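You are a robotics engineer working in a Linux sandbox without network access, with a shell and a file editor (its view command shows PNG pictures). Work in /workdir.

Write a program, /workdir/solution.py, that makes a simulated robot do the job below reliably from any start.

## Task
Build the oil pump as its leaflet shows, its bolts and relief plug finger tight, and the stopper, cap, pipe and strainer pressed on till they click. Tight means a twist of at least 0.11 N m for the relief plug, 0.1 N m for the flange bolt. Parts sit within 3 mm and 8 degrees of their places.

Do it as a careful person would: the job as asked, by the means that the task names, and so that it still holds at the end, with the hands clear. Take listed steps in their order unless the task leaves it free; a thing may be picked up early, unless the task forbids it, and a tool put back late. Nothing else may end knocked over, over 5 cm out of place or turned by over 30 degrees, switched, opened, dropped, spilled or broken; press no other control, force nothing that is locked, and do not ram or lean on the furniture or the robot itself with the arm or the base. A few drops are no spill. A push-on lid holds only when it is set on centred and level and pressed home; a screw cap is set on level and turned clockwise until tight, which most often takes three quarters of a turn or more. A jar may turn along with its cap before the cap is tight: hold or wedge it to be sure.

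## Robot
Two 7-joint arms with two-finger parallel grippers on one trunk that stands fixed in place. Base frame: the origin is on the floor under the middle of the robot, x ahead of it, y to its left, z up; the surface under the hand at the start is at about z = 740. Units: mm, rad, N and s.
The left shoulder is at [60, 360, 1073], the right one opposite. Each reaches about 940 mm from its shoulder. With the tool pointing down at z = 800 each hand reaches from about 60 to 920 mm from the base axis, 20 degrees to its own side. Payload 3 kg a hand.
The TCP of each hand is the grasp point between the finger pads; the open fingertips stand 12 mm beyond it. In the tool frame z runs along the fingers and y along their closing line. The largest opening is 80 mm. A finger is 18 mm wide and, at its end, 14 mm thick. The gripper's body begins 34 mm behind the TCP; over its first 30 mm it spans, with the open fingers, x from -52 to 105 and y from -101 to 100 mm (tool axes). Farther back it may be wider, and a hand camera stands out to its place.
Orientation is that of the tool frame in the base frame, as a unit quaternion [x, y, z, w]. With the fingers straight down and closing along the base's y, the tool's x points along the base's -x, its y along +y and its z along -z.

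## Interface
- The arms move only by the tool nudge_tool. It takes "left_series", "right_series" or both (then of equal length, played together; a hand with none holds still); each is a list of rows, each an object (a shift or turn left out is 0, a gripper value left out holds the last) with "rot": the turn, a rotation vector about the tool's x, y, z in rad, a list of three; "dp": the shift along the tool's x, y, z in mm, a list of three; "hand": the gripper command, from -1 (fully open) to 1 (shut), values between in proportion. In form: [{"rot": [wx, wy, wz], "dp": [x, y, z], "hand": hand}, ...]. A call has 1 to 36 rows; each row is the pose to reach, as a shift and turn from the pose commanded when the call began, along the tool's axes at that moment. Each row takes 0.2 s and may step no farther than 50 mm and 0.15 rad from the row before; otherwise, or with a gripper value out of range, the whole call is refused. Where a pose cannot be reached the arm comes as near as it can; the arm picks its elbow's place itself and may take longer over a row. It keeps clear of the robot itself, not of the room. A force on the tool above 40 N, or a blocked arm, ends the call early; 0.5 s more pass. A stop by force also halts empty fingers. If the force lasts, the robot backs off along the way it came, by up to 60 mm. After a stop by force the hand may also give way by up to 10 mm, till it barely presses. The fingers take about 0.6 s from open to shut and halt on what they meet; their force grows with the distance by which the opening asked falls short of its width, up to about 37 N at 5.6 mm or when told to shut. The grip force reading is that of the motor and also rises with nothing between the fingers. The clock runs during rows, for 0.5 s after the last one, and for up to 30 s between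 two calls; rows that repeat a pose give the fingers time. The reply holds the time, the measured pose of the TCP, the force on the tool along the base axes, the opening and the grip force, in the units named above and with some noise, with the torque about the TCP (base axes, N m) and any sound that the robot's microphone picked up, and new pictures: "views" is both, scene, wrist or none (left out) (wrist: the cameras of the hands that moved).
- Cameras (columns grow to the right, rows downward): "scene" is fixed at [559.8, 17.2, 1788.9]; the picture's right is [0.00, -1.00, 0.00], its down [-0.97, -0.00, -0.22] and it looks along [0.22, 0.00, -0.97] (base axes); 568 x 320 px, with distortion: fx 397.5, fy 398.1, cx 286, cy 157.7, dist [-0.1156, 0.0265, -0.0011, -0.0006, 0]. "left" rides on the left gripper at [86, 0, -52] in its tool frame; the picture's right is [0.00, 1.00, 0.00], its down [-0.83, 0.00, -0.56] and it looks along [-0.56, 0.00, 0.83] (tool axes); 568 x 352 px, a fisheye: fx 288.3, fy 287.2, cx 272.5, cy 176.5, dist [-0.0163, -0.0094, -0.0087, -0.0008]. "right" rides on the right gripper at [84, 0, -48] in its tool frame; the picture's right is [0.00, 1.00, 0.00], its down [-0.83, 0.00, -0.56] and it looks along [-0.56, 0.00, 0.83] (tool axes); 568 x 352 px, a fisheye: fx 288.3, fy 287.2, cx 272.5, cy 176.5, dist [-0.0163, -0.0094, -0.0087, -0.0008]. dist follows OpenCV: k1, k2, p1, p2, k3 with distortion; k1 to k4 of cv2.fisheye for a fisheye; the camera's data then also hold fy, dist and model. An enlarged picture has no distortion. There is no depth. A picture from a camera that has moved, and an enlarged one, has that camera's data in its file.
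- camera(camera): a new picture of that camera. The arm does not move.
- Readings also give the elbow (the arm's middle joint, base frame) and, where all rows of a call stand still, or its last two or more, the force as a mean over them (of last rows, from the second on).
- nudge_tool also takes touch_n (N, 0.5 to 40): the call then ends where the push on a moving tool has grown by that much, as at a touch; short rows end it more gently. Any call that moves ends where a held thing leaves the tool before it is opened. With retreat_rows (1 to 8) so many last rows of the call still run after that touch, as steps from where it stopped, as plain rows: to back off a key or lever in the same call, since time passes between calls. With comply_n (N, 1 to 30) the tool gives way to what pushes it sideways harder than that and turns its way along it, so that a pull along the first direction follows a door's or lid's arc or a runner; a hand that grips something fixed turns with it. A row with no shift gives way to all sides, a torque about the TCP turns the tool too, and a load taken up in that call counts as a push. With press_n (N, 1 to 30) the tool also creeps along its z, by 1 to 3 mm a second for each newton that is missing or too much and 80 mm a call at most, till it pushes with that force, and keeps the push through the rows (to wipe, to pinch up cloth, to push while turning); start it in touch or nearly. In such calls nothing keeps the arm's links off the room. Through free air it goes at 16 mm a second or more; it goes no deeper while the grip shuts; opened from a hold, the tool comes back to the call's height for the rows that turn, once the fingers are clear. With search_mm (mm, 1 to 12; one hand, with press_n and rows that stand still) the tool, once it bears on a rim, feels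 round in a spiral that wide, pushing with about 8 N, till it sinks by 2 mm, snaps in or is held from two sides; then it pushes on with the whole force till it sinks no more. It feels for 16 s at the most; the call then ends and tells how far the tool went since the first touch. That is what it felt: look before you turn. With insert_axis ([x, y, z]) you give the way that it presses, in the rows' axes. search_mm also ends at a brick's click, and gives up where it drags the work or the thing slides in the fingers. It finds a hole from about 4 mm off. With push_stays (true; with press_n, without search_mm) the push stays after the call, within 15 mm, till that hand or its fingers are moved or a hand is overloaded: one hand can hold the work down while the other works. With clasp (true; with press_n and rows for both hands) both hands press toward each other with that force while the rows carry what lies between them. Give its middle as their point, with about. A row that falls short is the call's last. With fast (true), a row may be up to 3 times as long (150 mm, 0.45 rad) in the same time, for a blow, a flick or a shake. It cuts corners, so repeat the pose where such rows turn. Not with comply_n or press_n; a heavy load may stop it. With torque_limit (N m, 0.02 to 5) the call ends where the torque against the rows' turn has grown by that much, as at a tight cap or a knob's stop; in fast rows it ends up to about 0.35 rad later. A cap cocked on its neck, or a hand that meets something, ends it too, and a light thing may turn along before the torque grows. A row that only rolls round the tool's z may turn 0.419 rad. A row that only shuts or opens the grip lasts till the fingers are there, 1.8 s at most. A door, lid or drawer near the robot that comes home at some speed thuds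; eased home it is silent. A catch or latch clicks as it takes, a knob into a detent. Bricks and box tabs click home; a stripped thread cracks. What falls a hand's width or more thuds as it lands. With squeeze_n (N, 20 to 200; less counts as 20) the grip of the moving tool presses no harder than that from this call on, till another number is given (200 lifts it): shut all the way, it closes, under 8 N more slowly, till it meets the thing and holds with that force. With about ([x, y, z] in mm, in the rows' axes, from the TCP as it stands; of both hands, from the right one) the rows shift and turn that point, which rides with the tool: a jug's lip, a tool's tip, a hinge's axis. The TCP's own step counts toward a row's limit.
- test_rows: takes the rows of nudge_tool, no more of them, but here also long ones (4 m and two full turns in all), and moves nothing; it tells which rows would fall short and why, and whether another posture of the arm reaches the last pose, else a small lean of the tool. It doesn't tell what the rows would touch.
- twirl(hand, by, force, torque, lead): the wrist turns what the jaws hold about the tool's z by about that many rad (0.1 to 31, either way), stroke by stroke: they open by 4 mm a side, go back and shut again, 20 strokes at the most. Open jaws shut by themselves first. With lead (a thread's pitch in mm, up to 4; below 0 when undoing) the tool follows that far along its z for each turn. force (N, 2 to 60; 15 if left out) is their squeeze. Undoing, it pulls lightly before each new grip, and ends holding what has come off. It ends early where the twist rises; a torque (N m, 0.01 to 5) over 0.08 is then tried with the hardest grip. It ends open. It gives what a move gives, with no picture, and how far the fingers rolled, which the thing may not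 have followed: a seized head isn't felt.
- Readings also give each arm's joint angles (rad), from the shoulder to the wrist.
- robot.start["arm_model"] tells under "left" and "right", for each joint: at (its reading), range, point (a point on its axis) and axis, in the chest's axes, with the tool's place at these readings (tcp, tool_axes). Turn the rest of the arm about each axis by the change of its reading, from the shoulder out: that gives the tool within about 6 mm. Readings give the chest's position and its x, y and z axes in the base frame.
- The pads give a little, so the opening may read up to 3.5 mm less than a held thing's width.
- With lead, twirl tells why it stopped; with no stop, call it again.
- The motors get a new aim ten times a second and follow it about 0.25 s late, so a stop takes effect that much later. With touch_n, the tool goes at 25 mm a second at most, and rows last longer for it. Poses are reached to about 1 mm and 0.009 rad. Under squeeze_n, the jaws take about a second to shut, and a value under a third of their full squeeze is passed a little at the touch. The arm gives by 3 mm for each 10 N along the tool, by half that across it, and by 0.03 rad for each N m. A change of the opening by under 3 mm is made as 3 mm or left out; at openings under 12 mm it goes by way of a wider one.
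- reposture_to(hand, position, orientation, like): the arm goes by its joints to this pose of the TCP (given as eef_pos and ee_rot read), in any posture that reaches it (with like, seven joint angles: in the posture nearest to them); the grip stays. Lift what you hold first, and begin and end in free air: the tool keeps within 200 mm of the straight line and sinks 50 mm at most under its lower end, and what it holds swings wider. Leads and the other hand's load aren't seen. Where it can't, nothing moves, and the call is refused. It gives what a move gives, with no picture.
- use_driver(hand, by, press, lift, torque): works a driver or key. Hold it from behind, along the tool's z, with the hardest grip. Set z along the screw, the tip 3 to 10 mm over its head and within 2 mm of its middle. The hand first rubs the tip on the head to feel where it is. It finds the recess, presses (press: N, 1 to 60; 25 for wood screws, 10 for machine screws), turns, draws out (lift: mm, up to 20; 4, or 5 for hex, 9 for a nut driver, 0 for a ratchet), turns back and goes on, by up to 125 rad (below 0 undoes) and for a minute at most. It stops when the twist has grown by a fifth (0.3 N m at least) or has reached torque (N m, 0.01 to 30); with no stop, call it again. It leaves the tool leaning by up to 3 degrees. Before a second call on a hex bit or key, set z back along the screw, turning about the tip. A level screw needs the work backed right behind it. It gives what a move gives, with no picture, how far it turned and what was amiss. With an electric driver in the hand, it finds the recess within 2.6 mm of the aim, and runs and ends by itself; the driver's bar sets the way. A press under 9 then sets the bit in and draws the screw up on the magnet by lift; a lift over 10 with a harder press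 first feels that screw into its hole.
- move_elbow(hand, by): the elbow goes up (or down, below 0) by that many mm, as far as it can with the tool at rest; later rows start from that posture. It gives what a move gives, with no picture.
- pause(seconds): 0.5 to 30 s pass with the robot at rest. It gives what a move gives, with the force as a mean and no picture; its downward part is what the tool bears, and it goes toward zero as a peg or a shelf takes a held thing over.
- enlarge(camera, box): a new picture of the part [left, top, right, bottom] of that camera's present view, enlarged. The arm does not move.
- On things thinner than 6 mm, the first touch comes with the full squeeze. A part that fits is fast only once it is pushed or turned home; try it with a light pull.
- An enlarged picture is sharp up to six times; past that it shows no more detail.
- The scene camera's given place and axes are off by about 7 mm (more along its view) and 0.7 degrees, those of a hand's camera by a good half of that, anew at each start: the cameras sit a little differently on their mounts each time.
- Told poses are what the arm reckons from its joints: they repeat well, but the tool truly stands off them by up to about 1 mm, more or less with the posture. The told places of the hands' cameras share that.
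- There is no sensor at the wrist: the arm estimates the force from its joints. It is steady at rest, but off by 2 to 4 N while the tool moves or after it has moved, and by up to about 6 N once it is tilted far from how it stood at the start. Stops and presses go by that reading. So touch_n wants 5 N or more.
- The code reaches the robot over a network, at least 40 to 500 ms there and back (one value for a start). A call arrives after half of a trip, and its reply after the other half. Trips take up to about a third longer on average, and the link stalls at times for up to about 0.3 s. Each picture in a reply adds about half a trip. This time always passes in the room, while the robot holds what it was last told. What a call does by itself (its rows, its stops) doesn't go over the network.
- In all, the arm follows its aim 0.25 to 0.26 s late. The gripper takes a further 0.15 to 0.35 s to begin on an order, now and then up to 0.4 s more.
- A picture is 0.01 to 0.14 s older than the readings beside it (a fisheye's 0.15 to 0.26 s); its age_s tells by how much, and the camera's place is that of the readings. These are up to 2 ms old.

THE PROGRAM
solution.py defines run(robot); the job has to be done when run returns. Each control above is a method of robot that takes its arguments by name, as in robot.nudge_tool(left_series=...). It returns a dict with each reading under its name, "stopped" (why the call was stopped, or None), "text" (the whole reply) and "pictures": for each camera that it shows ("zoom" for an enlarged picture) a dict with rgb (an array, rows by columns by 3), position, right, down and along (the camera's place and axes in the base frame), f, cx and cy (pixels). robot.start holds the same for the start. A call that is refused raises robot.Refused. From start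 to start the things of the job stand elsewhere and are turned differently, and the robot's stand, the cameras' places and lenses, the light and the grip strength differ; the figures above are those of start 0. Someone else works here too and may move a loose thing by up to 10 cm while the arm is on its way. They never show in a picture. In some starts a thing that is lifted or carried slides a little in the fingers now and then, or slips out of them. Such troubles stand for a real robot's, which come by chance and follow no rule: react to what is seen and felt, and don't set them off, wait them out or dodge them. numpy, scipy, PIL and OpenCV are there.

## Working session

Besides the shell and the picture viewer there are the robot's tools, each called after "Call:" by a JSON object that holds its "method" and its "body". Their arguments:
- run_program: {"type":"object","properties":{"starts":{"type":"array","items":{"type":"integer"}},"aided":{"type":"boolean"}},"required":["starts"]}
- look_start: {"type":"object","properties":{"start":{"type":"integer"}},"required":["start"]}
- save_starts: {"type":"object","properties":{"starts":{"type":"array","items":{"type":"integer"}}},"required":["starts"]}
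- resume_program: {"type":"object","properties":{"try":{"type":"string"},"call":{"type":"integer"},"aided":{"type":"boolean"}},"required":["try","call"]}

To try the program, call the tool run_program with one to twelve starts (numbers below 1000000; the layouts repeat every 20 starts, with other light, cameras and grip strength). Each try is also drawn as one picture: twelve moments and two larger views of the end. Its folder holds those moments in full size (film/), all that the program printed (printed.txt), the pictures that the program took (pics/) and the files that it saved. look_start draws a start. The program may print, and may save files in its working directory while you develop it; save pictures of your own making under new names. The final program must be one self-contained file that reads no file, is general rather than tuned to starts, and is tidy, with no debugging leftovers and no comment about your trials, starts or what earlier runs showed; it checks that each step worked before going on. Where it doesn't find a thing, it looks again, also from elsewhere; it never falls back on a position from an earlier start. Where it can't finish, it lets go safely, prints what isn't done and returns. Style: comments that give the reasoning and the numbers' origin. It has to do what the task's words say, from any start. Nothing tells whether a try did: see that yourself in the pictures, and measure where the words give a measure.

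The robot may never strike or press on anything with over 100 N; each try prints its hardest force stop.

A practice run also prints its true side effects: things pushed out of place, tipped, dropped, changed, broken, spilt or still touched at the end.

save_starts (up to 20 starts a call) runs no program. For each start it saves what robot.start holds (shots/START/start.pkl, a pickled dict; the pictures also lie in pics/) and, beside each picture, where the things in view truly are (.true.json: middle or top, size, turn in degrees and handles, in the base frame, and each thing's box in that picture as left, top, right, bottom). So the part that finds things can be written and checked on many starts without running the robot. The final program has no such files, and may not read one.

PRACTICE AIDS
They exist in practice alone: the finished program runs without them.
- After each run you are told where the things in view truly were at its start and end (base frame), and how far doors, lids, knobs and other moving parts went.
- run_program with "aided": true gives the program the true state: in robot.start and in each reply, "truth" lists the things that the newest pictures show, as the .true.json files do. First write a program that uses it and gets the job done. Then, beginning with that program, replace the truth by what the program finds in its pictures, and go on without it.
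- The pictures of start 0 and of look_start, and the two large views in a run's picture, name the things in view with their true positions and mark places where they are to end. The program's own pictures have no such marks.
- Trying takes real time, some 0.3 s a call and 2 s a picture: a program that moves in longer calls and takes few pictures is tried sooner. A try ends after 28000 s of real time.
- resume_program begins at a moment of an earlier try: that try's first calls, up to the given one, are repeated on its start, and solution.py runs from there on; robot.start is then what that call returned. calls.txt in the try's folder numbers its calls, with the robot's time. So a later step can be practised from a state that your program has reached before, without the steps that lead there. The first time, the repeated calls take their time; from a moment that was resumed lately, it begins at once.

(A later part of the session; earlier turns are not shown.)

View /workdir/m0.png

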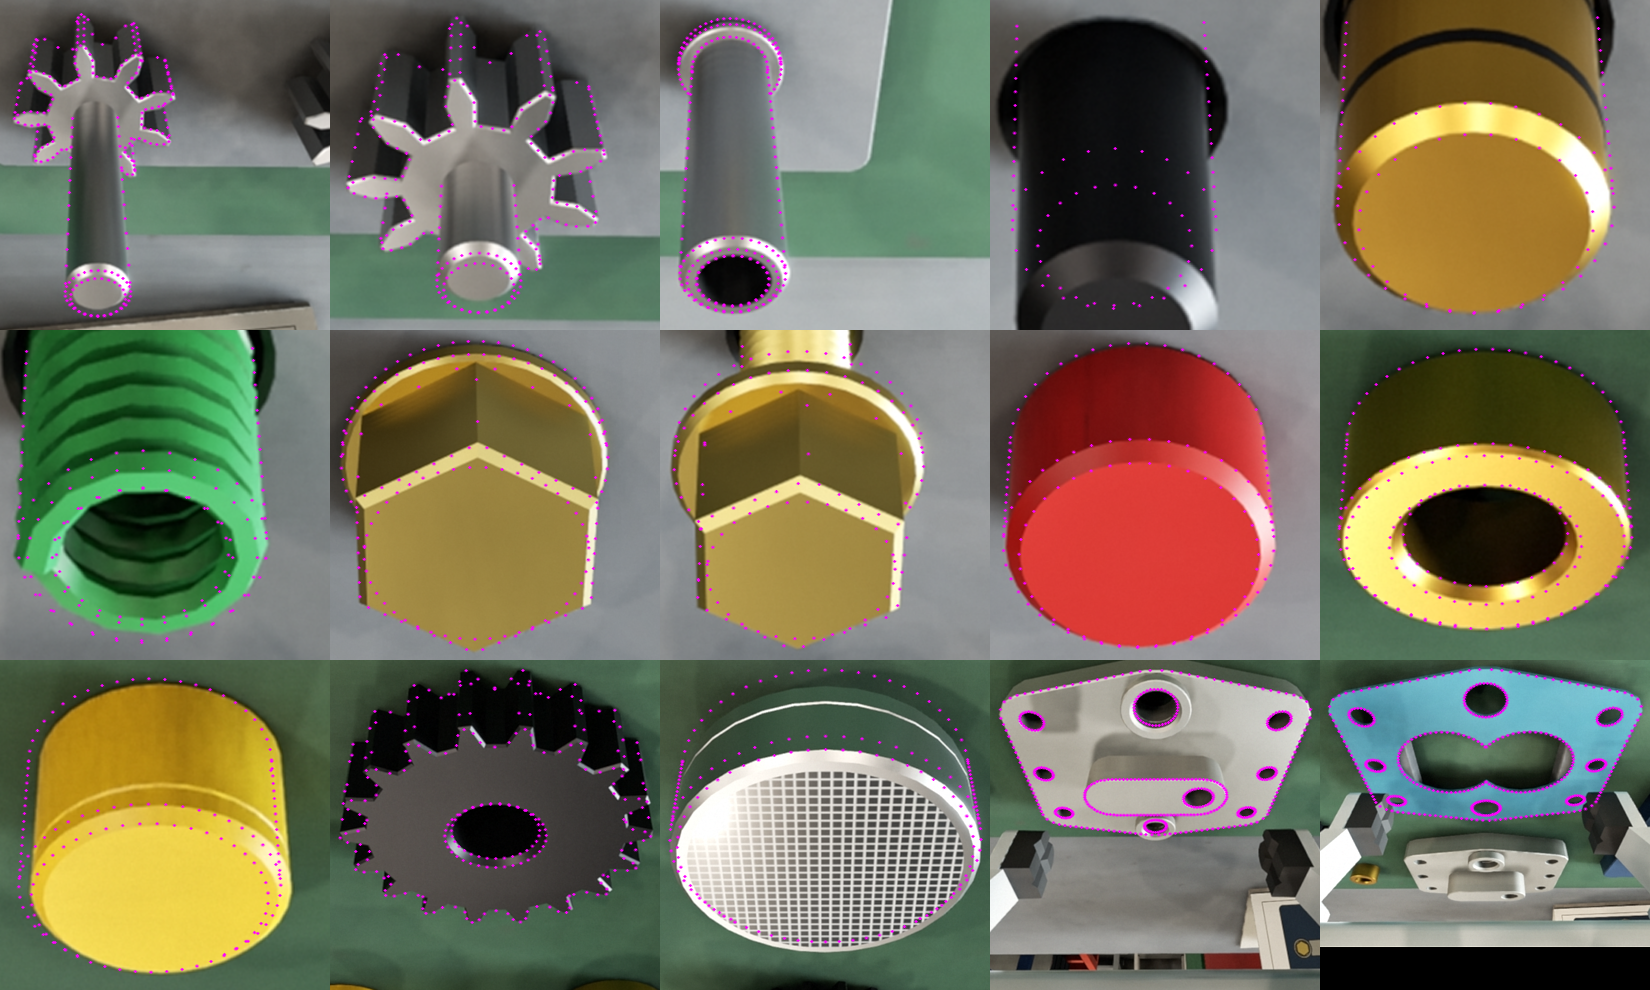

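```bash
cd /workdir; ls dev dev/src runs; cat dev/build.sh dev/dbg.py
```

```text
dev:
ba.py
base0.py
build.sh
cal5.pkl
dbg.py
geo.py
mont.py
sol.py
src
t1.py
t2.py
t3.py
t4.py
t5.py
x_collect.py

dev/src:
a_head.py
b_shapes.py
c_vision.py
d_arm.py
e_calib.py

runs:
002_start0
003_start0
004_start0
005_start0
006_start15
007_start15
008_start0
009_start0
010_start2
#!/bin/bash
# usage: build.sh [extra dev files]
cd /workdir; cat dev/src/*.py dev/dbg.py "$@" > solution.py; cat dev/src/*.py dev/dbg.py > dev/sol.py; python3 -c "import ast;ast.parse(open('solution.py').read())"

# ---- development only
import pickle, time, os
np.set_printoptions(precision=2, suppress=True, linewidth=200)
_out = open("out.txt", "w") if os.path.exists("solution.py") and os.getcwd() != "/workdir" else None
def DEBUG(*a):
    print(*[round(float(x), 2) if isinstance(x, (float, np.floating)) else x for x in a], file=_out, flush=True)
```

```bash
cd /workdir; cat dev/src/a_head.py dev/src/b_shapes.py
```

```text
"""Builds the gear oil pump in the leaflet's order.

All lengths are in mm, angles in degrees, forces in N.  The kit's dimensions
were measured on enlarged pictures; where things stand is always taken from
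the hand cameras, which are first calibrated on the pump body.
"""
from dataclasses import dataclass, field

import cv2
import numpy as np
from scipy.optimize import least_squares
from scipy.spatial.transform import Rotation

UP = np.array([0.0, 0.0, 1.0])


class Trouble(Exception):
    """A step went wrong; the message says how."""


def vec(*values):
    return np.array(values, float)


def unit(v):
    return v / np.maximum(np.linalg.norm(v, axis=-1, keepdims=True), 1e-9)


def about_z(deg):
    return Rotation.from_euler("z", deg, degrees=True).as_matrix()


def wrap(deg, period=360.0):
    return (deg + period / 2) % period - period / 2


@dataclass
class Pose:
    """Where a thing is: the middle of its top, and its axes."""
    at: np.ndarray
    axes: np.ndarray = field(default_factory=lambda: np.eye(3))

    def of(self, points):
        return np.asarray(points, float) @ self.axes.T + self.at

    def local(self, points):
        return (np.asarray(points, float) - self.at) @ self.axes

    def moved(self, step):
        """Shifted by step[:3] and turned by step[3:] (rad) in base axes."""
        return Pose(self.at + step[:3], Rotation.from_rotvec(step[3:]).as_matrix() @ self.axes)

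    @property
    def yaw(self):
        return np.degrees(np.arctan2(self.axes[1, 0], self.axes[0, 0]))

    @property
    def lean(self):
        return np.degrees(np.arccos(np.clip(self.axes[2, 2], -1, 1)))


# ------------------------------------------------------------------ shapes
# A shape is a set of edge points with their directions, in a frame whose
# origin is the middle of the thing's top.

def ring(radius, z, centre=(0, 0)):
    a = np.linspace(0, 2 * np.pi, int(np.clip(5 * radius, 24, 60)), endpoint=False)
    c, s = np.cos(a), np.sin(a)
    return np.column_stack([centre[0] + radius * c, centre[1] + radius * s, z + 0 * a, -s, c, 0 * a])


def line(a, b, spacing=1.5):
    a, b = np.asarray(a, float), np.asarray(b, float)
    n = max(1, int(np.linalg.norm(b - a) / spacing))
    share = (np.arange(n)[:, None] + 0.5) / n
    return np.hstack([a + share * (b - a), np.tile(unit(b - a), (n, 1))])


def loop(corners, z, spacing=1.5):
    pts = [(x, y, z) for x, y in corners]
    return np.vstack([line(a, b, spacing) for a, b in zip(pts, pts[1:] + pts[:1])])


def toothed(count, half_tooth):
    """Outline with one tooth towards -y; half_tooth is (radius, half width), root first."""
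    tooth = [(-w, -r) for r, w in half_tooth] + [(w, -r) for r, w in half_tooth[::-1]]
    return np.vstack([np.array(tooth) @ about_z(360 * k / count)[:2, :2].T for k in range(count)])


def hexagon(across_flats):
    """Flats towards +y and -y."""
    a = np.radians(np.arange(0, 360, 60))
    return across_flats / np.sqrt(3) * np.column_stack([np.cos(a), np.sin(a)])


class Turned:
    """A round part: (radius, z) corners from the top down, with an optional
    bore (rim radius, radius) and a prism (outline, top z, bottom z)."""

    def __init__(self, profile, colour, bore=None, prism=None, period=None):
        self.profile = np.array(profile, float)
        self.colour, self.bore, self.prism, self.period = colour, bore, prism, period
        self.length = -self.profile[-1, 1]
        self.radius = self.profile[:, 0].max()
        edges = [ring(r, z) for r, z in profile if not (prism and prism[2] < z <= prism[1])]
        self.face_z, self.face_radius = 0.0, self.profile[:2, 0].max()
        self.face = [ring(self.profile[0, 0], 0), ring(self.face_radius, 0)]
        if bore:
            edges += [ring(bore[0], 0), ring(bore[1], bore[1] - bore[0])]
        if prism:
            outline, top, bottom = prism
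            reach = np.linalg.norm(outline, axis=1)
            self.radius = max(self.radius, reach.max())
            edges += [loop(outline, top), loop(outline, bottom, 3)]
            edges += [line((*p, top), (*p, bottom), 4) for p in outline[reach > reach.max() - 0.1]]
            self.face_z, self.face_radius, self.face = top, reach.min(), [loop(outline, 0)]
            rim = loop(outline, 0, 0.2)
            self.rim = np.arctan2(rim[:, 1], rim[:, 0]), np.hypot(rim[:, 0], rim[:, 1])
        if bore:
            self.face.append(ring(bore[1], 0))
        self.face = np.vstack(self.face)
        self.fixed = np.vstack(edges)
        self.patch = np.vstack([ring(r, 0) for r in np.linspace(
            bore[0] + 0.5 if bore else 2, max(self.face_radius - 1.5, bore[0] + 0.5 if bore else 2), 3)])[:, :3]

    def holds(self, p):
        """Whether points lie more than 0.15 mm inside the material."""
        r, z = np.hypot(p[..., 0], p[..., 1]) + 0.15, p[..., 2]
        inside = (r < np.interp(-z, -self.profile[:, 1], self.profile[:, 0])) & (z < -0.15) & (z > 0.15 - self.length)
        if self.prism:
            rim = np.interp(np.arctan2(p[..., 1], p[..., 0]), *self.rim, period=2 * np.pi)
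            inside |= (r < rim) & (z < self.prism[1] - 0.15) & (z > self.prism[2] + 0.15)
        if self.bore:
            inside &= r - 0.3 > np.maximum(self.bore[1], self.bore[0] + z)
        return inside

    def edges(self, eye):
        """The corners and the flanks' outlines that can be seen from eye."""
        found = [self.fixed]
        for (r, z0), (r1, z1) in zip(self.profile, self.profile[1:]):
            if r == r1 and z0 - z1 > 2 and np.hypot(*eye[:2]) > r:
                side = np.arccos(r / np.hypot(*eye[:2]))
                for a in np.arctan2(eye[1], eye[0]) + vec(-side, side):
                    x, y = r * np.cos(a), r * np.sin(a)
                    found.append(line((x, y, z0), (x, y, z1), max(0.8, (z0 - z1) / 20)))
        e = np.vstack(found)
        sight = e[:, None, :3] + unit(eye - e[:, :3])[:, None] * np.geomspace(0.5, 70, 22)[:, None]
        return e[~self.holds(sight).any(1)]


class Plate:
    """The body's top, the gasket or the cover: one outline, different holes."""
    period, radius = 180, 66
    _quarter = [(33, 59.5), (38, 57), (41.4, 51.5), (51.4, 4)]
    _half = _quarter + [(x, -y) for x, y in _quarter[::-1]]
    outline = _half + [(-x, y) for x, y in _half[::-1]]

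    def __init__(self, colour, length, holes, face_z=0.0, hole_drop=0.0, lobes=0.0, raised=()):
        self.colour, self.length, self.face_z = colour, length, face_z
        flat = [loop(self.outline, face_z, 3)] + [ring(r, face_z - hole_drop, c) for c, r in holes]
        self.fixed = np.vstack(flat + list(raised))
        for y in (-GEAR_OFFSET, GEAR_OFFSET) if lobes else ():
            lobe = ring(lobes, face_z, (0, y))
            flat.append(lobe[lobe[:, 1] * y > 0])
        self.face = np.vstack(flat)
        if not hole_drop:
            self.fixed = np.vstack([self.face] + list(raised))
        self.patch = np.array([(x, y, 0) for x in (-35, -28, 28, 35) for y in (-36, -28, -20, 20, 28, 36)], float)

    def edges(self, eye):
        return self.fixed


# The pump's frame: origin in the middle of the body's top, y from the relief
# tower towards the long gear, x towards the outlet.
GEAR_OFFSET = 18
BOLT_HOLES = [(-30, 48), (30, -48), (30, 48), (-30, -48)]     # crosswise, as a flange is tightened
DOWEL_HOLES = [(0, -51), (0, 51)]
OUTLET, INLET, TOWER = (38, 0), (-38, 0), (0, -97)
TABLE_Z = 740                                                 # given with the job
MAT, TRAY, RAILS, TOWER_TOP = -50, -36, -42, 18               # levels in the pump's frame


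def plate_holes(bolt, dowel, port=None):
    return ([(c, bolt) for c in BOLT_HOLES] + [(c, dowel) for c in DOWEL_HOLES]
            + [(c, port) for c in (OUTLET, INLET) if port])


GEAR_TEETH = toothed(9, [(12.6, 1.7), (17.8, 2.3), (21.4, 0.8)])
BOSS = [(12 * np.cos(a), 12 * np.sin(a) + np.sign(np.sin(a)) * GEAR_OFFSET)
        for a in np.radians(np.r_[0.1:180:22.47, 180.1:360:22.47])]
BODY = Plate("pale", 40, plate_holes(4.2, 4.1, 7.95), hole_drop=0.5, lobes=22.7)
TOWER_SHAPE = Turned([(13.4, 0), (14, -0.6), (14, -14)], "pale", bore=(8.4, 7.2))
GASKET = Plate("cyan", 2, plate_holes(4.7, 4.3, 7.9), lobes=22)
COVER = Plate("pale", 26, plate_holes(4.5, 4.2), face_z=-14,
              raised=[loop(BOSS, 0), ring(6.3, 0, (0, GEAR_OFFSET)), ring(5.9, -11, OUTLET), ring(7.9, -11, INLET)])
COVER.period = 360
LONG_GEAR = Turned([(5, 0), (6, -1), (6, -91), (5, -92)], "pale", prism=(GEAR_TEETH, -62, -82), period=40)
SHORT_GEAR = Turned([(5, 0), (6, -1), (6, -51), (5, -52)], "pale", prism=(GEAR_TEETH, -22, -42), period=40)
DOWEL = Turned([(3, 0), (4, -1), (4, -20), (3, -21)], "dark")
PLUNGER = Turned([(5.9, 0), (7, -1.1), (7, -21), (6, -22)], "yellow")
SPRING = Turned([(5.6, 0), (6.1, -0.7), (6.1, -22.3), (5.6, -23)], "green", bore=(4.4, 4.2))
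PLUG = Turned([(9, 0), (9, -11.9), (11.5, -12), (11.5, -14), (7, -14.1), (7, -20)], "yellow",
              prism=(hexagon(19), -0.4, -12), period=60)
BOLT = Turned([(6, 0), (6, -9.9), (8.5, -10), (8.5, -12), (4, -12.1), (4, -36)], "yellow",
              prism=(hexagon(13), -0.4, -10), period=60)
STOPPER = Turned([(7.9, 0), (9, -1.1), (9, -12), (5.8, -12.1), (5.8, -19)], "red")
COLLAR = Turned([(10.4, 0), (11, -0.6), (11, -10)], "yellow", bore=(7.2, 6.2))
SPROCKET = Turned([(18, 0), (18, -11)], "dark", bore=(7.1, 6.2),
                  prism=(toothed(18, [(18.2, 1.8), (21.7, 0.7)]), 0, -11), period=20)
CAP = Turned([(9, 0), (10, -1), (10, -14)], "yellow")
PIPE = Turned([(6.6, 0), (7.7, -1.1), (7.7, -57), (10.5, -57.1), (10.5, -59.5), (7.7, -59.6), (7.7, -68)],
              "pale", bore=(5.3, 5.2))
STRAINER = Turned([(21.3, 0), (22.5, -1.2), (22.5, -15), (12.4, -15.1), (12.4, -22)], "pale")
```

```bash
cd /workdir; cat dev/src/c_vision.py
```

```text
# ------------------------------------------------------------------ vision

def ramp(value, low, high):
    return np.clip((value - low) / (high - low), 0, 1)


def colour_share(rgb, colour):
    """How well pixels (0 to 255) pass for one of the kit's colours, 0 to 1."""
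    hue, sat, val = np.moveaxis(cv2.cvtColor(np.float32(rgb) / 255, cv2.COLOR_RGB2HSV), -1, 0)
    if colour == "pale":
        return ramp(sat, 0.38, 0.25) * ramp(val, 0.15, 0.3)
    if colour == "dark":
        return ramp(val, 0.65, 0.4) * ramp(sat * val, 0.2, 0.12)
    middle, width = {"red": (0, 18), "yellow": (46, 20), "green": (135, 30), "cyan": (190, 18)}[colour]
    return ramp(abs(wrap(hue - middle)), width + 10, width) * ramp(sat, 0.18, 0.32)


class View:
    """One picture; fix corrects the told camera (shift, then turn, in its own axes)."""

    def __init__(self, picture, fix):
        self.picture = picture
        u, _, vt = np.linalg.svd(np.column_stack([picture[k] for k in ("right", "down", "along")]))
        self.told = Pose(np.array(picture["position"], float), u @ vt)
        self.rgb = np.float32(picture["rgb"])
        self.soft = cv2.GaussianBlur(self.rgb, (0, 0), 0.8)
        self.correct(fix)

    def correct(self, fix):
        self.camera = Pose(self.told.of(fix[:3]), self.told.axes @ Rotation.from_rotvec(fix[3:]).as_matrix())
        return self

    def pixels(self, points):
        return lens(self.picture, self.camera.local(points))

    def shows(self, px, margin=1):
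        return ((px > margin) & (px < np.array(self.rgb.shape[1::-1]) - 1 - margin)).all(-1)

    def sample(self, px, image=None):
        px = np.float32(px)
        return cv2.remap(self.soft if image is None else image, px[..., 0], px[..., 1],
                         cv2.INTER_LINEAR, borderMode=cv2.BORDER_REPLICATE)

    def per_mm(self, point):
        return self.picture["f"] / np.linalg.norm(point - self.camera.at)

    def plan(self, corner, size, z):
        """The picture laid onto a level plane: one pixel a mm, rows along x."""
        x, y = np.meshgrid(corner[0] + np.arange(size[0]), corner[1] + np.arange(size[1]), indexing="ij")
        px = self.pixels(np.stack([x, y, np.full(x.shape, z)], -1))
        blur = 0.35 * self.per_mm(vec(x.mean(), y.mean(), z))
        return self.sample(px, cv2.GaussianBlur(self.rgb, (0, 0), blur)), self.shows(px)

    def seek_edges(self, edges, reach):
        """Looks across each edge point (base frame) for the nearest strong change of colour.
        Gives where it lies, the direction of the search and whether there is one."""
        px = self.pixels(edges[:, :3])
        along = unit(self.pixels(edges[:, :3] + 0.1 * edges[:, 3:]) - px)
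        across = along[:, ::-1] * (-1, 1)
        steps = np.arange(-reach - 1, reach + 1.1, 0.5)
        track = px[:, None] + steps[:, None] * across[:, None]
        strips = [self.sample(track + k * along[:, None]) for k in (-1, 0, 1)]
        mean = sum(strips) / 3
        slope = np.linalg.norm(mean[:, 2:] - mean[:, :-2], axis=2)
        sideways = np.linalg.norm(strips[2] - strips[0], axis=2)[:, 2:-2] / 2
        a, b, c, steps = slope[:, :-2], slope[:, 1:-1], slope[:, 2:], steps[2:-2]
        # An edge is a peak of the slope, above the grain, that runs within 30 degrees of the model's.
        peak = (b >= a) & (b >= c) & (b > 4) & (sideways < 0.6 * b)
        row, k = np.arange(len(px)), np.argmax(peak * b * np.exp(-1.5 * (steps / reach) ** 2), 1)
        a, b, c = a[row, k], b[row, k], c[row, k]
        offset = steps[k] + 0.25 * (a - c) / np.minimum(a - 2 * b + c, -1e-3)
        found = peak[row, k] & self.shows(px, reach)
        return px + (offset * found)[:, None] * across, across, found


def lens(picture, local):
    """Pixels of points in the camera's axes, for a fisheye or an enlarged picture."""
    if picture.get("model") == "fisheye":
        r = np.maximum(np.hypot(local[..., 0], local[..., 1]), 1e-6)
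        angle = np.minimum(np.arctan2(r, local[..., 2]), 1.3)
        scale = angle * np.polyval([*picture["dist"][3::-1], 1], angle ** 2) / r
    else:
        scale = 1 / np.maximum(local[..., 2], 1)
    focal = vec(picture["f"], picture.get("fy", picture["f"]))
    return local[..., :2] * scale[..., None] * focal + (picture["cx"], picture["cy"])


def scan(view, shape, middle, half, tops, yaws, count=1):
    """Slides the outline of the shape's main face, standing upright with its top at one of
    the heights tops, over a square.  Gives the best places as (score, pose)."""
    pad = int(shape.radius) + 4
    corner, size = np.round(middle[:2]) - half - pad, [2 * (half + pad) + 1] * 2
    stencils = []
    for yaw in yaws:
        turn, stencil = about_z(yaw)[:2, :2], np.zeros((2 * pad + 1, 2 * pad + 1, 3), np.float32)
        d = shape.face[:, 3:5] @ turn.T
        doubled = np.column_stack([d[:, 1] ** 2 - d[:, 0] ** 2, -2 * d[:, 0] * d[:, 1], 0 * d[:, 0]])
        np.add.at(stencil, tuple(np.round(shape.face[:, :2] @ turn.T + pad).astype(int).T), doubled / len(d))
        np.add.at(stencil, tuple(np.round(shape.patch[:, :2] @ turn.T + pad).astype(int).T),
                  vec(0, 0, 0.4 / len(shape.patch)))
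        stencils.append(stencil)
    scores = []
    for top in tops:
        plan, seen = view.plan(corner, size, top + shape.face_z)
        gx, gy = np.gradient(plan, axis=(0, 1))
        xx, yy, xy = (cv2.GaussianBlur(g.sum(2), (0, 0), 0.7) for g in (gx * gx, gy * gy, gx * gy))
        # Edge directions as doubled angles, so that light on dark counts like dark on light.
        layers = np.dstack([(xx - yy) / (xx + yy + 150), 2 * xy / (xx + yy + 150), colour_share(plan, shape.colour)])
        layers = np.float32(layers * seen[..., None])
        scores += [cv2.matchTemplate(layers, s, cv2.TM_CCORR) for s in stencils]
    best, which = np.max(scores, 0), np.argmax(scores, 0)
    places = []
    for _ in range(count):
        i, j = np.unravel_index(np.argmax(best), best.shape)
        top, yaw = divmod(which[i, j], len(yaws))
        places.append((best[i, j], Pose(vec(*(corner + pad + (i, j)), tops[top]), about_z(yaws[yaw]))))
        cv2.circle(best, (int(j), int(i)), max(8, int(shape.radius)), -1, -1)
    return places


def visible(view, shape, pose, floor):
    """The shape's edges in the base frame, without those sunk below floor."""
    e = shape.edges(pose.local(view.camera.at))
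    e = np.hstack([pose.of(e[:, :3]), e[:, 3:] @ pose.axes.T])
    return e[e[:, 2] > floor - 0.3]


def fit(views, shape, pose, free, floor=-np.inf, reaches=(2.0, 1.2, 0.7, 0.4)):
    """Moves the shape onto the edges of the pictures.  free lists the coordinates that may
    change (0 to 2 shifts, 3 to 5 turns); reaches are the search widths in mm.
    Gives the pose and the share of the shape's edges that the pictures bear out."""
    basis = np.diag([1, 1, 1, *[1 / shape.radius] * 3])[list(free)]
    for reach in reaches:
        pairs = []
        for view in views:
            e = visible(view, shape, pose, floor)
            seen, across, found = view.seek_edges(e, max(1.5, reach * view.per_mm(pose.at)))
            pairs.append((view, pose.local(e[found, :3]), seen[found], across[found]))

        def misses(x):
            now = pose.moved(x @ basis)
            return np.concatenate([((v.pixels(now.of(p)) - seen) * across).sum(1) / v.per_mm(pose.at)
                                   for v, p, seen, across in pairs] + [0.05 * x])
        pose = pose.moved(least_squares(misses, np.zeros(len(basis)), loss="cauchy", f_scale=reach / 3,
                                        max_nfev=12).x @ basis)
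    return pose, support(views, shape, pose, floor)


def support(views, shape, pose, floor=-np.inf):
    """Share of the edges that lie within 0.3 mm (0.7 pixels at least) of one in the pictures."""
    hits = []
    for view in views:
        e = visible(view, shape, pose, floor)
        near = max(0.7, 0.3 * view.per_mm(pose.at))
        seen, _, found = view.seek_edges(e, near + 1)
        hits.append(found & (np.linalg.norm(seen - view.pixels(e[:, :3]), axis=1) < near))
    hits = np.concatenate(hits)
    return hits.mean() if len(hits) else 0.0
```

```bash
cd /workdir; cat dev/src/d_arm.py dev/src/e_calib.py
```

```text
# ------------------------------------------------------------------ arms

def attitude(yaw, tilt):
    """Tool axes: fingers down, the camera looking towards yaw, then the fingertips swung
    that way by tilt.  The pads stay vertical, so upright parts can be held at any tilt."""
    return about_z(yaw) @ Rotation.from_euler("y", -tilt, degrees=True).as_matrix() @ np.diag([-1.0, 1, -1])


FINGERTIP = 12          # beyond the TCP
FINGER_HALF_WIDTH = 9


def hand_boxes(gap):
    """The hand as boxes (low corner, high corner) in tool axes, for y >= 0."""
    g = gap / 2
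    return np.array([
        [(-9, g, -8), (9, g + 14, 12)],                 # finger
        [(-10.5, g + 4, -20), (10.5, g + 21, -8)],      # its crank
        [(-10.5, g + 10, -34), (10.5, g + 26, -20)],
        [(-18, 0, -100), (18, 101, -34)],               # body
        [(-52, 0, -100), (-18, 18, -44)],               # box on its back
        [(62, 0, -90), (118, 17, -28)],                 # camera, at the lowest that it is mounted
    ], float)


class Arm:
    def __init__(self, robot, side):
        self.robot, self.side, self.yaw = robot, side, 0.0
        self.outward = 1 if side == "left" else -1
        self.read(robot.start)
        self.wide = robot.start["pictures"][side]
        told = View(self.wide, np.zeros(6)).told
        self.mount = Pose(self.tool.local(told.at), self.tool.axes.T @ told.axes)
        self.fix = np.zeros(6)
        self.pump = None        # the pump's pose as this arm's camera and joints measure it
        model = robot.start["arm_model"][side]
        shoulder, elbow, wrist, last = np.array(model["point"])[[1, 3, 5, 6]]
        self.shoulder = shoulder + robot.start["chest position"]
        self.stretch = np.linalg.norm(elbow - shoulder) + np.linalg.norm(wrist - elbow)
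        self.wrist_aside = np.linalg.norm(np.cross(wrist - last, model["axis"][6]))
        self.wrist_back = abs((wrist - model["tcp"]) @ model["axis"][6])

    def read(self, reply):
        get = lambda name: reply[f"{self.side}_{name}"]
        self.tool = Pose(np.array(get("eef_pos"), float), Rotation.from_quat(get("ee_rot")).as_matrix())
        self.gap, self.force, self.torque = get("finger_gap"), np.array(get("wrist_force")), np.array(get("torque"))
        axes = self.tool.axes
        self.yaw += wrap(np.degrees(np.arctan2(-axes[0, 1], axes[1, 1])) - self.yaw)
        self.tilt = np.degrees(np.arctan2(axes[:, 2] @ about_z(self.yaw)[:, 0], -axes[2, 2]))
        self.reply = reply
        return reply

    @property
    def at(self):
        return self.tool.at.copy()

    def bearing(self, point):
        return np.degrees(np.arctan2(*(point - self.shoulder)[1::-1]))

    def spare_reach(self, at, yaw, tilt):
        """How far the arm is from being stretched; negative where the wrist can't turn so far."""
        if not -105 < self.outward * (self.bearing(at) - yaw) < 190:      # the last joint's range, less 15 degrees
            return -1.0
        along = attitude(yaw, tilt)[:, 2]
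        v = at - self.wrist_back * along - self.shoulder
        return self.stretch - np.hypot(np.linalg.norm(np.cross(v, along)) - self.wrist_aside, v @ along)

    def row(self, at, yaw, tilt, **more):
        turn = Rotation.from_matrix(self.tool.axes.T @ attitude(yaw, tilt)).as_rotvec()
        return dict(dp=self.tool.local(at).tolist(), rot=turn.tolist(), **more)

    def send(self, rows, **options):
        return self.read(self.robot.nudge_tool(**{f"{self.side}_series": rows}, **options))

    def move(self, at=None, yaw=None, tilt=None, gap=None, step=40, wait=0, **options):
        """A straight move at step mm a row.  Gives why it was stopped, or None."""
        now = lambda: np.r_[self.tool.at, self.yaw, self.tilt]
        goal = np.r_[self.at if at is None else at, self.yaw if yaw is None else yaw,
                     self.tilt if tilt is None else tilt]
        grip = {} if gap is None else dict(hand=float(np.clip(1 - gap / 40, -1, 1)))
        while True:
            start = now()
            way = goal - start
            n = int(max(np.linalg.norm(way[:3]) / step, np.hypot(*way[3:]) / 7.8)) + 1
            # Long turns take several calls: a rotation vector is ambiguous near half a turn.
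            sent = min(n, 36 - wait if abs(way[3]) < 150 else 18)
            poses = [start + way * min(k, sent) / n for k in range(1, sent + wait + 1)]
            reply = self.send([self.row(p[:3], p[3], p[4], **grip) for p in poses], **options)
            if reply["stopped"] or sent == n or "out of reach" in reply["text"]:
                return reply["stopped"]

    def go(self, at=None, yaw=None, tilt=None, **options):
        """A move through free air that has to arrive."""
        goal = self.at if at is None else np.array(at, float)
        for _ in range(2):
            stopped = self.move(goal, yaw, tilt, **options)
            if not stopped and np.linalg.norm(self.at - goal) < 6:
                return
        raise Trouble(f"the {self.side} hand didn't get to {np.round(goal)}: {stopped or 'out of reach'}")

    def trim(self, at, yaw, tilt, tolerance=0.3):
        """Small corrections until the tool stands within the tolerance.  Friction in the joints
        leaves it some 0.3 mm off its aim at random, so only part of each error is taken up."""
        for attempt in range(7):
            miss = at - self.at
            turn = Rotation.from_matrix(self.tool.axes.T @ attitude(yaw, tilt)).as_rotvec()
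            if np.hypot(*miss[:2]) < tolerance and abs(miss[2]) < 2 * tolerance and np.linalg.norm(turn) < 0.006:
                return
            gain = 0.9 if np.linalg.norm(miss) > 1.5 else 0.6
            self.send([dict(dp=(gain * miss @ self.tool.axes).tolist(), rot=(0.6 * turn).tolist())])
            tolerance += 0.02

    def grip(self, gap, **options):
        row = dict(hand=float(np.clip(1 - gap / 40, -1, 1)))
        self.send([row, row], **options)

    def look(self):
        return View(self.robot.camera(camera=self.side)["pictures"][self.side], self.fix)

    def zoom(self, point, half):
        """An enlarged picture of what lies within half (mm) of point."""
        camera = Pose(self.tool.of(self.mount.of(self.fix[:3])),
                      self.tool.axes @ self.mount.axes @ Rotation.from_rotvec(self.fix[3:]).as_matrix())
        local = camera.local(point)
        size = np.array(self.wide["rgb"].shape[1::-1])
        reach = np.clip(self.wide["f"] * half / np.linalg.norm(local), 30, 170)
        middle = np.clip(lens(self.wide, local), reach, size - reach)
        box = [int(v) for v in (*(middle - reach), *(middle + reach))]
        return View(self.robot.enlarge(camera=self.side, box=box)["pictures"]["zoom"], self.fix)


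# ------------------------------------------------------------------ calibration

def find_body(arm):
    """Searches the table for the body's top.  The camera may sit 15 mm off along its view,
    which makes the top seem that much higher or lower."""
    tops = TABLE_Z + 62 + np.arange(-24, 25, 8)
    for x, y in ((650, 100), (650, 250), (600, 0), (480, 200)):
        arm.go(vec(x, y * arm.outward, 1020), 0, 0, wait=2)
        view = arm.look()
        places = scan(view, BODY, vec(x + 60, y * arm.outward - 50 * arm.outward), 220, tops,
                      np.arange(-90, 90, 4.0), 3)
        share, pose = max(((s, p) for p, s in (fit([view], BODY, p, (0, 1, 2, 5), reaches=(3, 2, 1.5))
                                              for _, p in places)), key=lambda f: f[0])
        if share > 0.55:
            return pose
    raise Trouble("the pump body isn't in sight")


def calibrate(arm, rough):
    """Finds the camera's true mounting and the pump's pose together, from pictures of the
    body's top with the hand turned (for the offset across the tool) and tilted (along it)."""
    bearing = arm.bearing(rough.at)
    near = rough.at - about_z(bearing)[:, 0] * max(20, np.hypot(*(rough.at - arm.shoulder)[:2]) - 780)
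    sightings, pose = [], rough
    for turn, tilt, ahead in ((0, 0, 0), (-75, 0, 0), (0, 25, 60), (0, -15, -30), (75, 0, 0), (150, 0, 0)):
        yaw = bearing - arm.outward * turn
        arm.go(near + about_z(bearing)[:, 0] * ahead + UP * (90 + tilt), yaw, tilt, wait=4)
        view = arm.zoom(pose.at, 82)
        (_, pose), = scan(view, BODY, rough.at, 30, rough.at[2] + np.arange(-39, 40, 3), rough.yaw + vec(-2, 0, 2))
        seen, share = fit([view], BODY, pose, range(6), reaches=(2.5, 1.5, 1, 0.7))
        if share > 0.55:
            edges = visible(view, BODY, seen, -np.inf)
            px, across, found = view.seek_edges(edges, 3)
            sightings.append((view, seen.local(edges[found, :3]), px[found], across[found]))
        pose = rough
    if len(sightings) < 5:
        raise Trouble(f"the {arm.side} camera doesn't show the pump body clearly")

    def misses(x):
        pump = Pose(x[6:9], about_z(x[9]))
        return np.concatenate([((v.correct(x[:6]).pixels(pump.of(p)) - px) * across).sum(1)
                               for v, p, px, across in sightings])
    x = np.r_[arm.fix, rough.at, rough.yaw]
    for loss in ("soft_l1", "cauchy"):
        result = least_squares(misses, x, loss=loss, x_scale=[1, 1, 1, 0.01, 0.01, 0.01, 1, 1, 1, 1])
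        x = result.x
    if np.median(abs(result.fun)) > 1:
        raise Trouble(f"the {arm.side} camera's pictures of the pump body disagree")
    arm.fix, arm.pump = x[:6], Pose(x[6:9], about_z(x[9]))
    # The top is the same both ways round: the relief tower tells the ends apart.
    view = arm.look()
    ends = [Pose(arm.pump.at, about_z(x[9] + turn)) for turn in (0, 180)]
    arm.pump = max(ends, key=lambda end: support([view], TOWER_SHAPE, Pose(end.of((*TOWER, TOWER_TOP)))))
    DEBUG("calib", arm.side, arm.fix[:3], np.degrees(arm.fix[3:]), arm.pump.at, arm.pump.yaw, len(sightings), np.median(abs(result.fun)))
```

```bash
cd /workdir; cat dev/x_collect.py dev/t5.py dev/mont.py dev/geo.py; ls runs/010_start2 runs/010_start2/pics | head -80
```

```text
def run(robot):
    L, R = Arm(robot, "left"), Arm(robot, "right")
    D = {}
    R.go(vec(600, -330, 1000), 0, 0)
    t=time.time(); rough = find_body(L); DEBUG("rough", rough.at, rough.yaw, time.time()-t)
    calibrate(L, rough)
    L.go(vec(760, 315, 950), 0, 0, wait=3); D["tray"] = L.look().picture; D["trayzoom"] = L.zoom(vec(755,315,775),130).picture
    for n, p in dict(long=(835,240,848), short=(835,318,808), pipe=(835,395,827), dowel=(775,344,781), plunger=(775,240,782), spring=(775,292,783), plug=(775,395,780), bolt=(720,240,791), stopper=(720,395,778)).items():
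        if not FULL and n not in ("short","dowel","bolt","plunger"): continue
        p = vec(*p)
        L.go(vec(p[0]+(25 if p[0]>800 else 55), p[1], max(p[2]+60,872)), 0, 8, wait=3); D[n+"1"] = L.zoom(p-UP*10, 55 if p[0]>800 else 25).picture
        if FULL:
            L.go(vec(p[0], p[1], max(p[2]+24,825 if n!="short" else 835)), 0, 0, wait=3); D[n+"2"] = L.zoom(p-UP*15, 55 if p[0]>800 else 22).picture
            L.go(L.at*(1,1,0)+UP*880)
    L.go(vec(600, 330, 1000), 0, 0)
    calibrate(R, L.pump)
    R.go(vec(760, -240, 950), 0, 0, wait=3); D["mat"] = R.look().picture
    for n, p in dict(collar=(850,-272,762), cap=(850,-326,766), sprocket=(780,-295,763), strainer=(695,-295,774), cover=(835,-168,778), gasket=(695,-168,762)).items():
        if not FULL and n not in ("collar","sprocket","cover"): continue
        p = vec(*p); h = 75 if n in ("cover","gasket") else 32
        R.go(vec(min(p[0]+55,880), p[1], p[2]+80), 0, 14, wait=3); D[n+"1"] = R.zoom(p-UP*5, h).picture
        if FULL:
            R.go(vec(p[0], p[1], p[2]+30), 0, 8, wait=3); D[n+"2"] = R.zoom(p-UP*5, h).picture
            R.go(R.at*(1,1,0)+UP*850)
    pickle.dump((D, dict(left=(L.fix, L.pump.at), right=(R.fix, R.pump.at))), open("data.pkl", "wb"))
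FULL = True
import sys; sys.path.insert(0,'/workdir/dev')
from sol import *
D,C=pickle.load(open(sys.argv[1]+'/data.pkl','rb'))
S=dict(long=(LONG_GEAR,835,240,848),short=(SHORT_GEAR,835,318,808),pipe=(PIPE,835,395,827),dowel=(DOWEL,775,344,781),plunger=(PLUNGER,775,240,782),spring=(SPRING,775,292,783),plug=(PLUG,775,395,780),bolt=(BOLT,720,240,791),stopper=(STOPPER,720,395,778),collar=(COLLAR,850,-272,762),cap=(CAP,850,-326,766),sprocket=(SPROCKET,780,-295,763),strainer=(STRAINER,695,-295,774),cover=(COVER,835,-168,778),gasket=(GASKET,695,-168,762))
def draw(v,sh,p,floor,size=330):
    im=v.picture['rgb'].copy(); e=visible(v,sh,p,floor); px=v.pixels(e[:,:3])
    lo=px.min(0)-12; hi=px.max(0)+12; s=size/(hi-lo).max()
    im=cv2.warpAffine(im,np.array([[s,0,-lo[0]*s],[0,s,-lo[1]*s]]),(size,size),flags=cv2.INTER_CUBIC)
    for q in (px-lo)*s: cv2.circle(im,(int(q[0]*16),int(q[1]*16)),14,(255,0,255),-1,cv2.LINE_AA,4)
    return im
ims=[]
for n,(sh,x,y,z) in S.items():
    fix=C['left' if y>0 else 'right'][0]; V=[View(D[n+k],fix) for k in '12']; floor=766 if y>0 else 752
    yaws=np.arange(-min(sh.period,20)/2,min(sh.period,20)/2,4.) if sh.period else [0]
    (s,p),=scan(V[0],sh,vec(x,y),8,z+vec(-2,0,2),yaws)
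    p1,s1=fit(V[:1],sh,Pose(vec(*p.at[:2],z),p.axes),(0,1,5) if sh.period else (0,1),floor)
    p,s2=fit(V,sh,p1,(0,1,2,5) if sh.period else (0,1,2),floor)
    print(n,round(s,2),p1.at-(x,y,z),round(s1,2),p.at-(x,y,z),round(p.yaw,1),round(s2,2))
    ims.append(draw(V[1],sh,p,floor))
cv2.imwrite('/workdir/m0.png',np.vstack([np.hstack(ims[i:i+5]) for i in (0,5,10)])[...,::-1])
import sys
from PIL import Image, ImageDraw
def mont(files,cols=3,scale=1.0,out='/workdir/m0.png'):
    ims=[Image.open(f).convert('RGB') for f in files]
    w=int(max(i.width for i in ims)*scale); h=int(max(i.height for i in ims)*scale)
    rows=(len(ims)+cols-1)//cols
    W=Image.new('RGB',(w*min(cols,len(ims)),h*rows))
    for k,(i,f) in enumerate(zip(ims,files)):
        i=i.resize((int(i.width*scale),int(i.height*scale)),Image.LANCZOS)
        ImageDraw.Draw(i).text((3,3),f.split('/')[-1][:-4],fill=(255,0,255))
        W.paste(i,(w*(k%cols),h*(k//cols)))
    W.save(out)
if __name__=='__main__':
    mont(sys.argv[3:],int(sys.argv[1]),float(sys.argv[2]))
import json, numpy as np, cv2
from PIL import Image
def load(path):
    d=json.load(open(path[:-4]+'.json'))
    for k in ('position','right','down','along'): d[k]=np.array(d[k],float)
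    d['rgb']=np.array(Image.open(path).convert('RGB'))
    return d
def ray(p,u,v):
    d=p['along']+p['right']*(u-p['cx'])/p['f']+p['down']*(v-p['cy'])/p['f']
    return d/np.linalg.norm(d)
def onz(p,u,v,z):
    d=ray(p,u,v); return p['position']+d*(z-p['position'][2])/d[2]
runs/010_start2:
calls.txt
data.pkl
film
film.png
out.txt
pics
printed.txt
solution.py

runs/010_start2/pics:
000_left.json
000_left.png
000_right.json
000_right.png
000_scene.json
000_scene.png
004_left.json
004_left.png
007_zoom.json
007_zoom.png
009_zoom.json
009_zoom.png
012_zoom.json
012_zoom.png
014_zoom.json
014_zoom.png
017_zoom.json
017_zoom.png
019_zoom.json
019_zoom.png
020_left.json
020_left.png
024_left.json
024_left.png
025_zoom.json
025_zoom.png
027_zoom.json
027_zoom.png
030_zoom.json
030_zoom.png
033_zoom.json
033_zoom.png
035_zoom.json
035_zoom.png
039_zoom.json
039_zoom.png
041_zoom.json
041_zoom.png
045_zoom.json
045_zoom.png
047_zoom.json
047_zoom.png
050_zoom.json
050_zoom.png
053_zoom.json
053_zoom.png
056_zoom.json
056_zoom.png
058_zoom.json
058_zoom.png
062_zoom.json
062_zoom.png
064_zoom.json
064_zoom.png
068_zoom.json
068_zoom.png
070_zoom.json
070_zoom.png
073_zoom.json
073_zoom.png
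076_zoom.json
076_zoom.png
081_zoom.json
081_zoom.png
083_zoom.json
083_zoom.png
086_zoom.json
086_zoom.png
088_zoom.json
```

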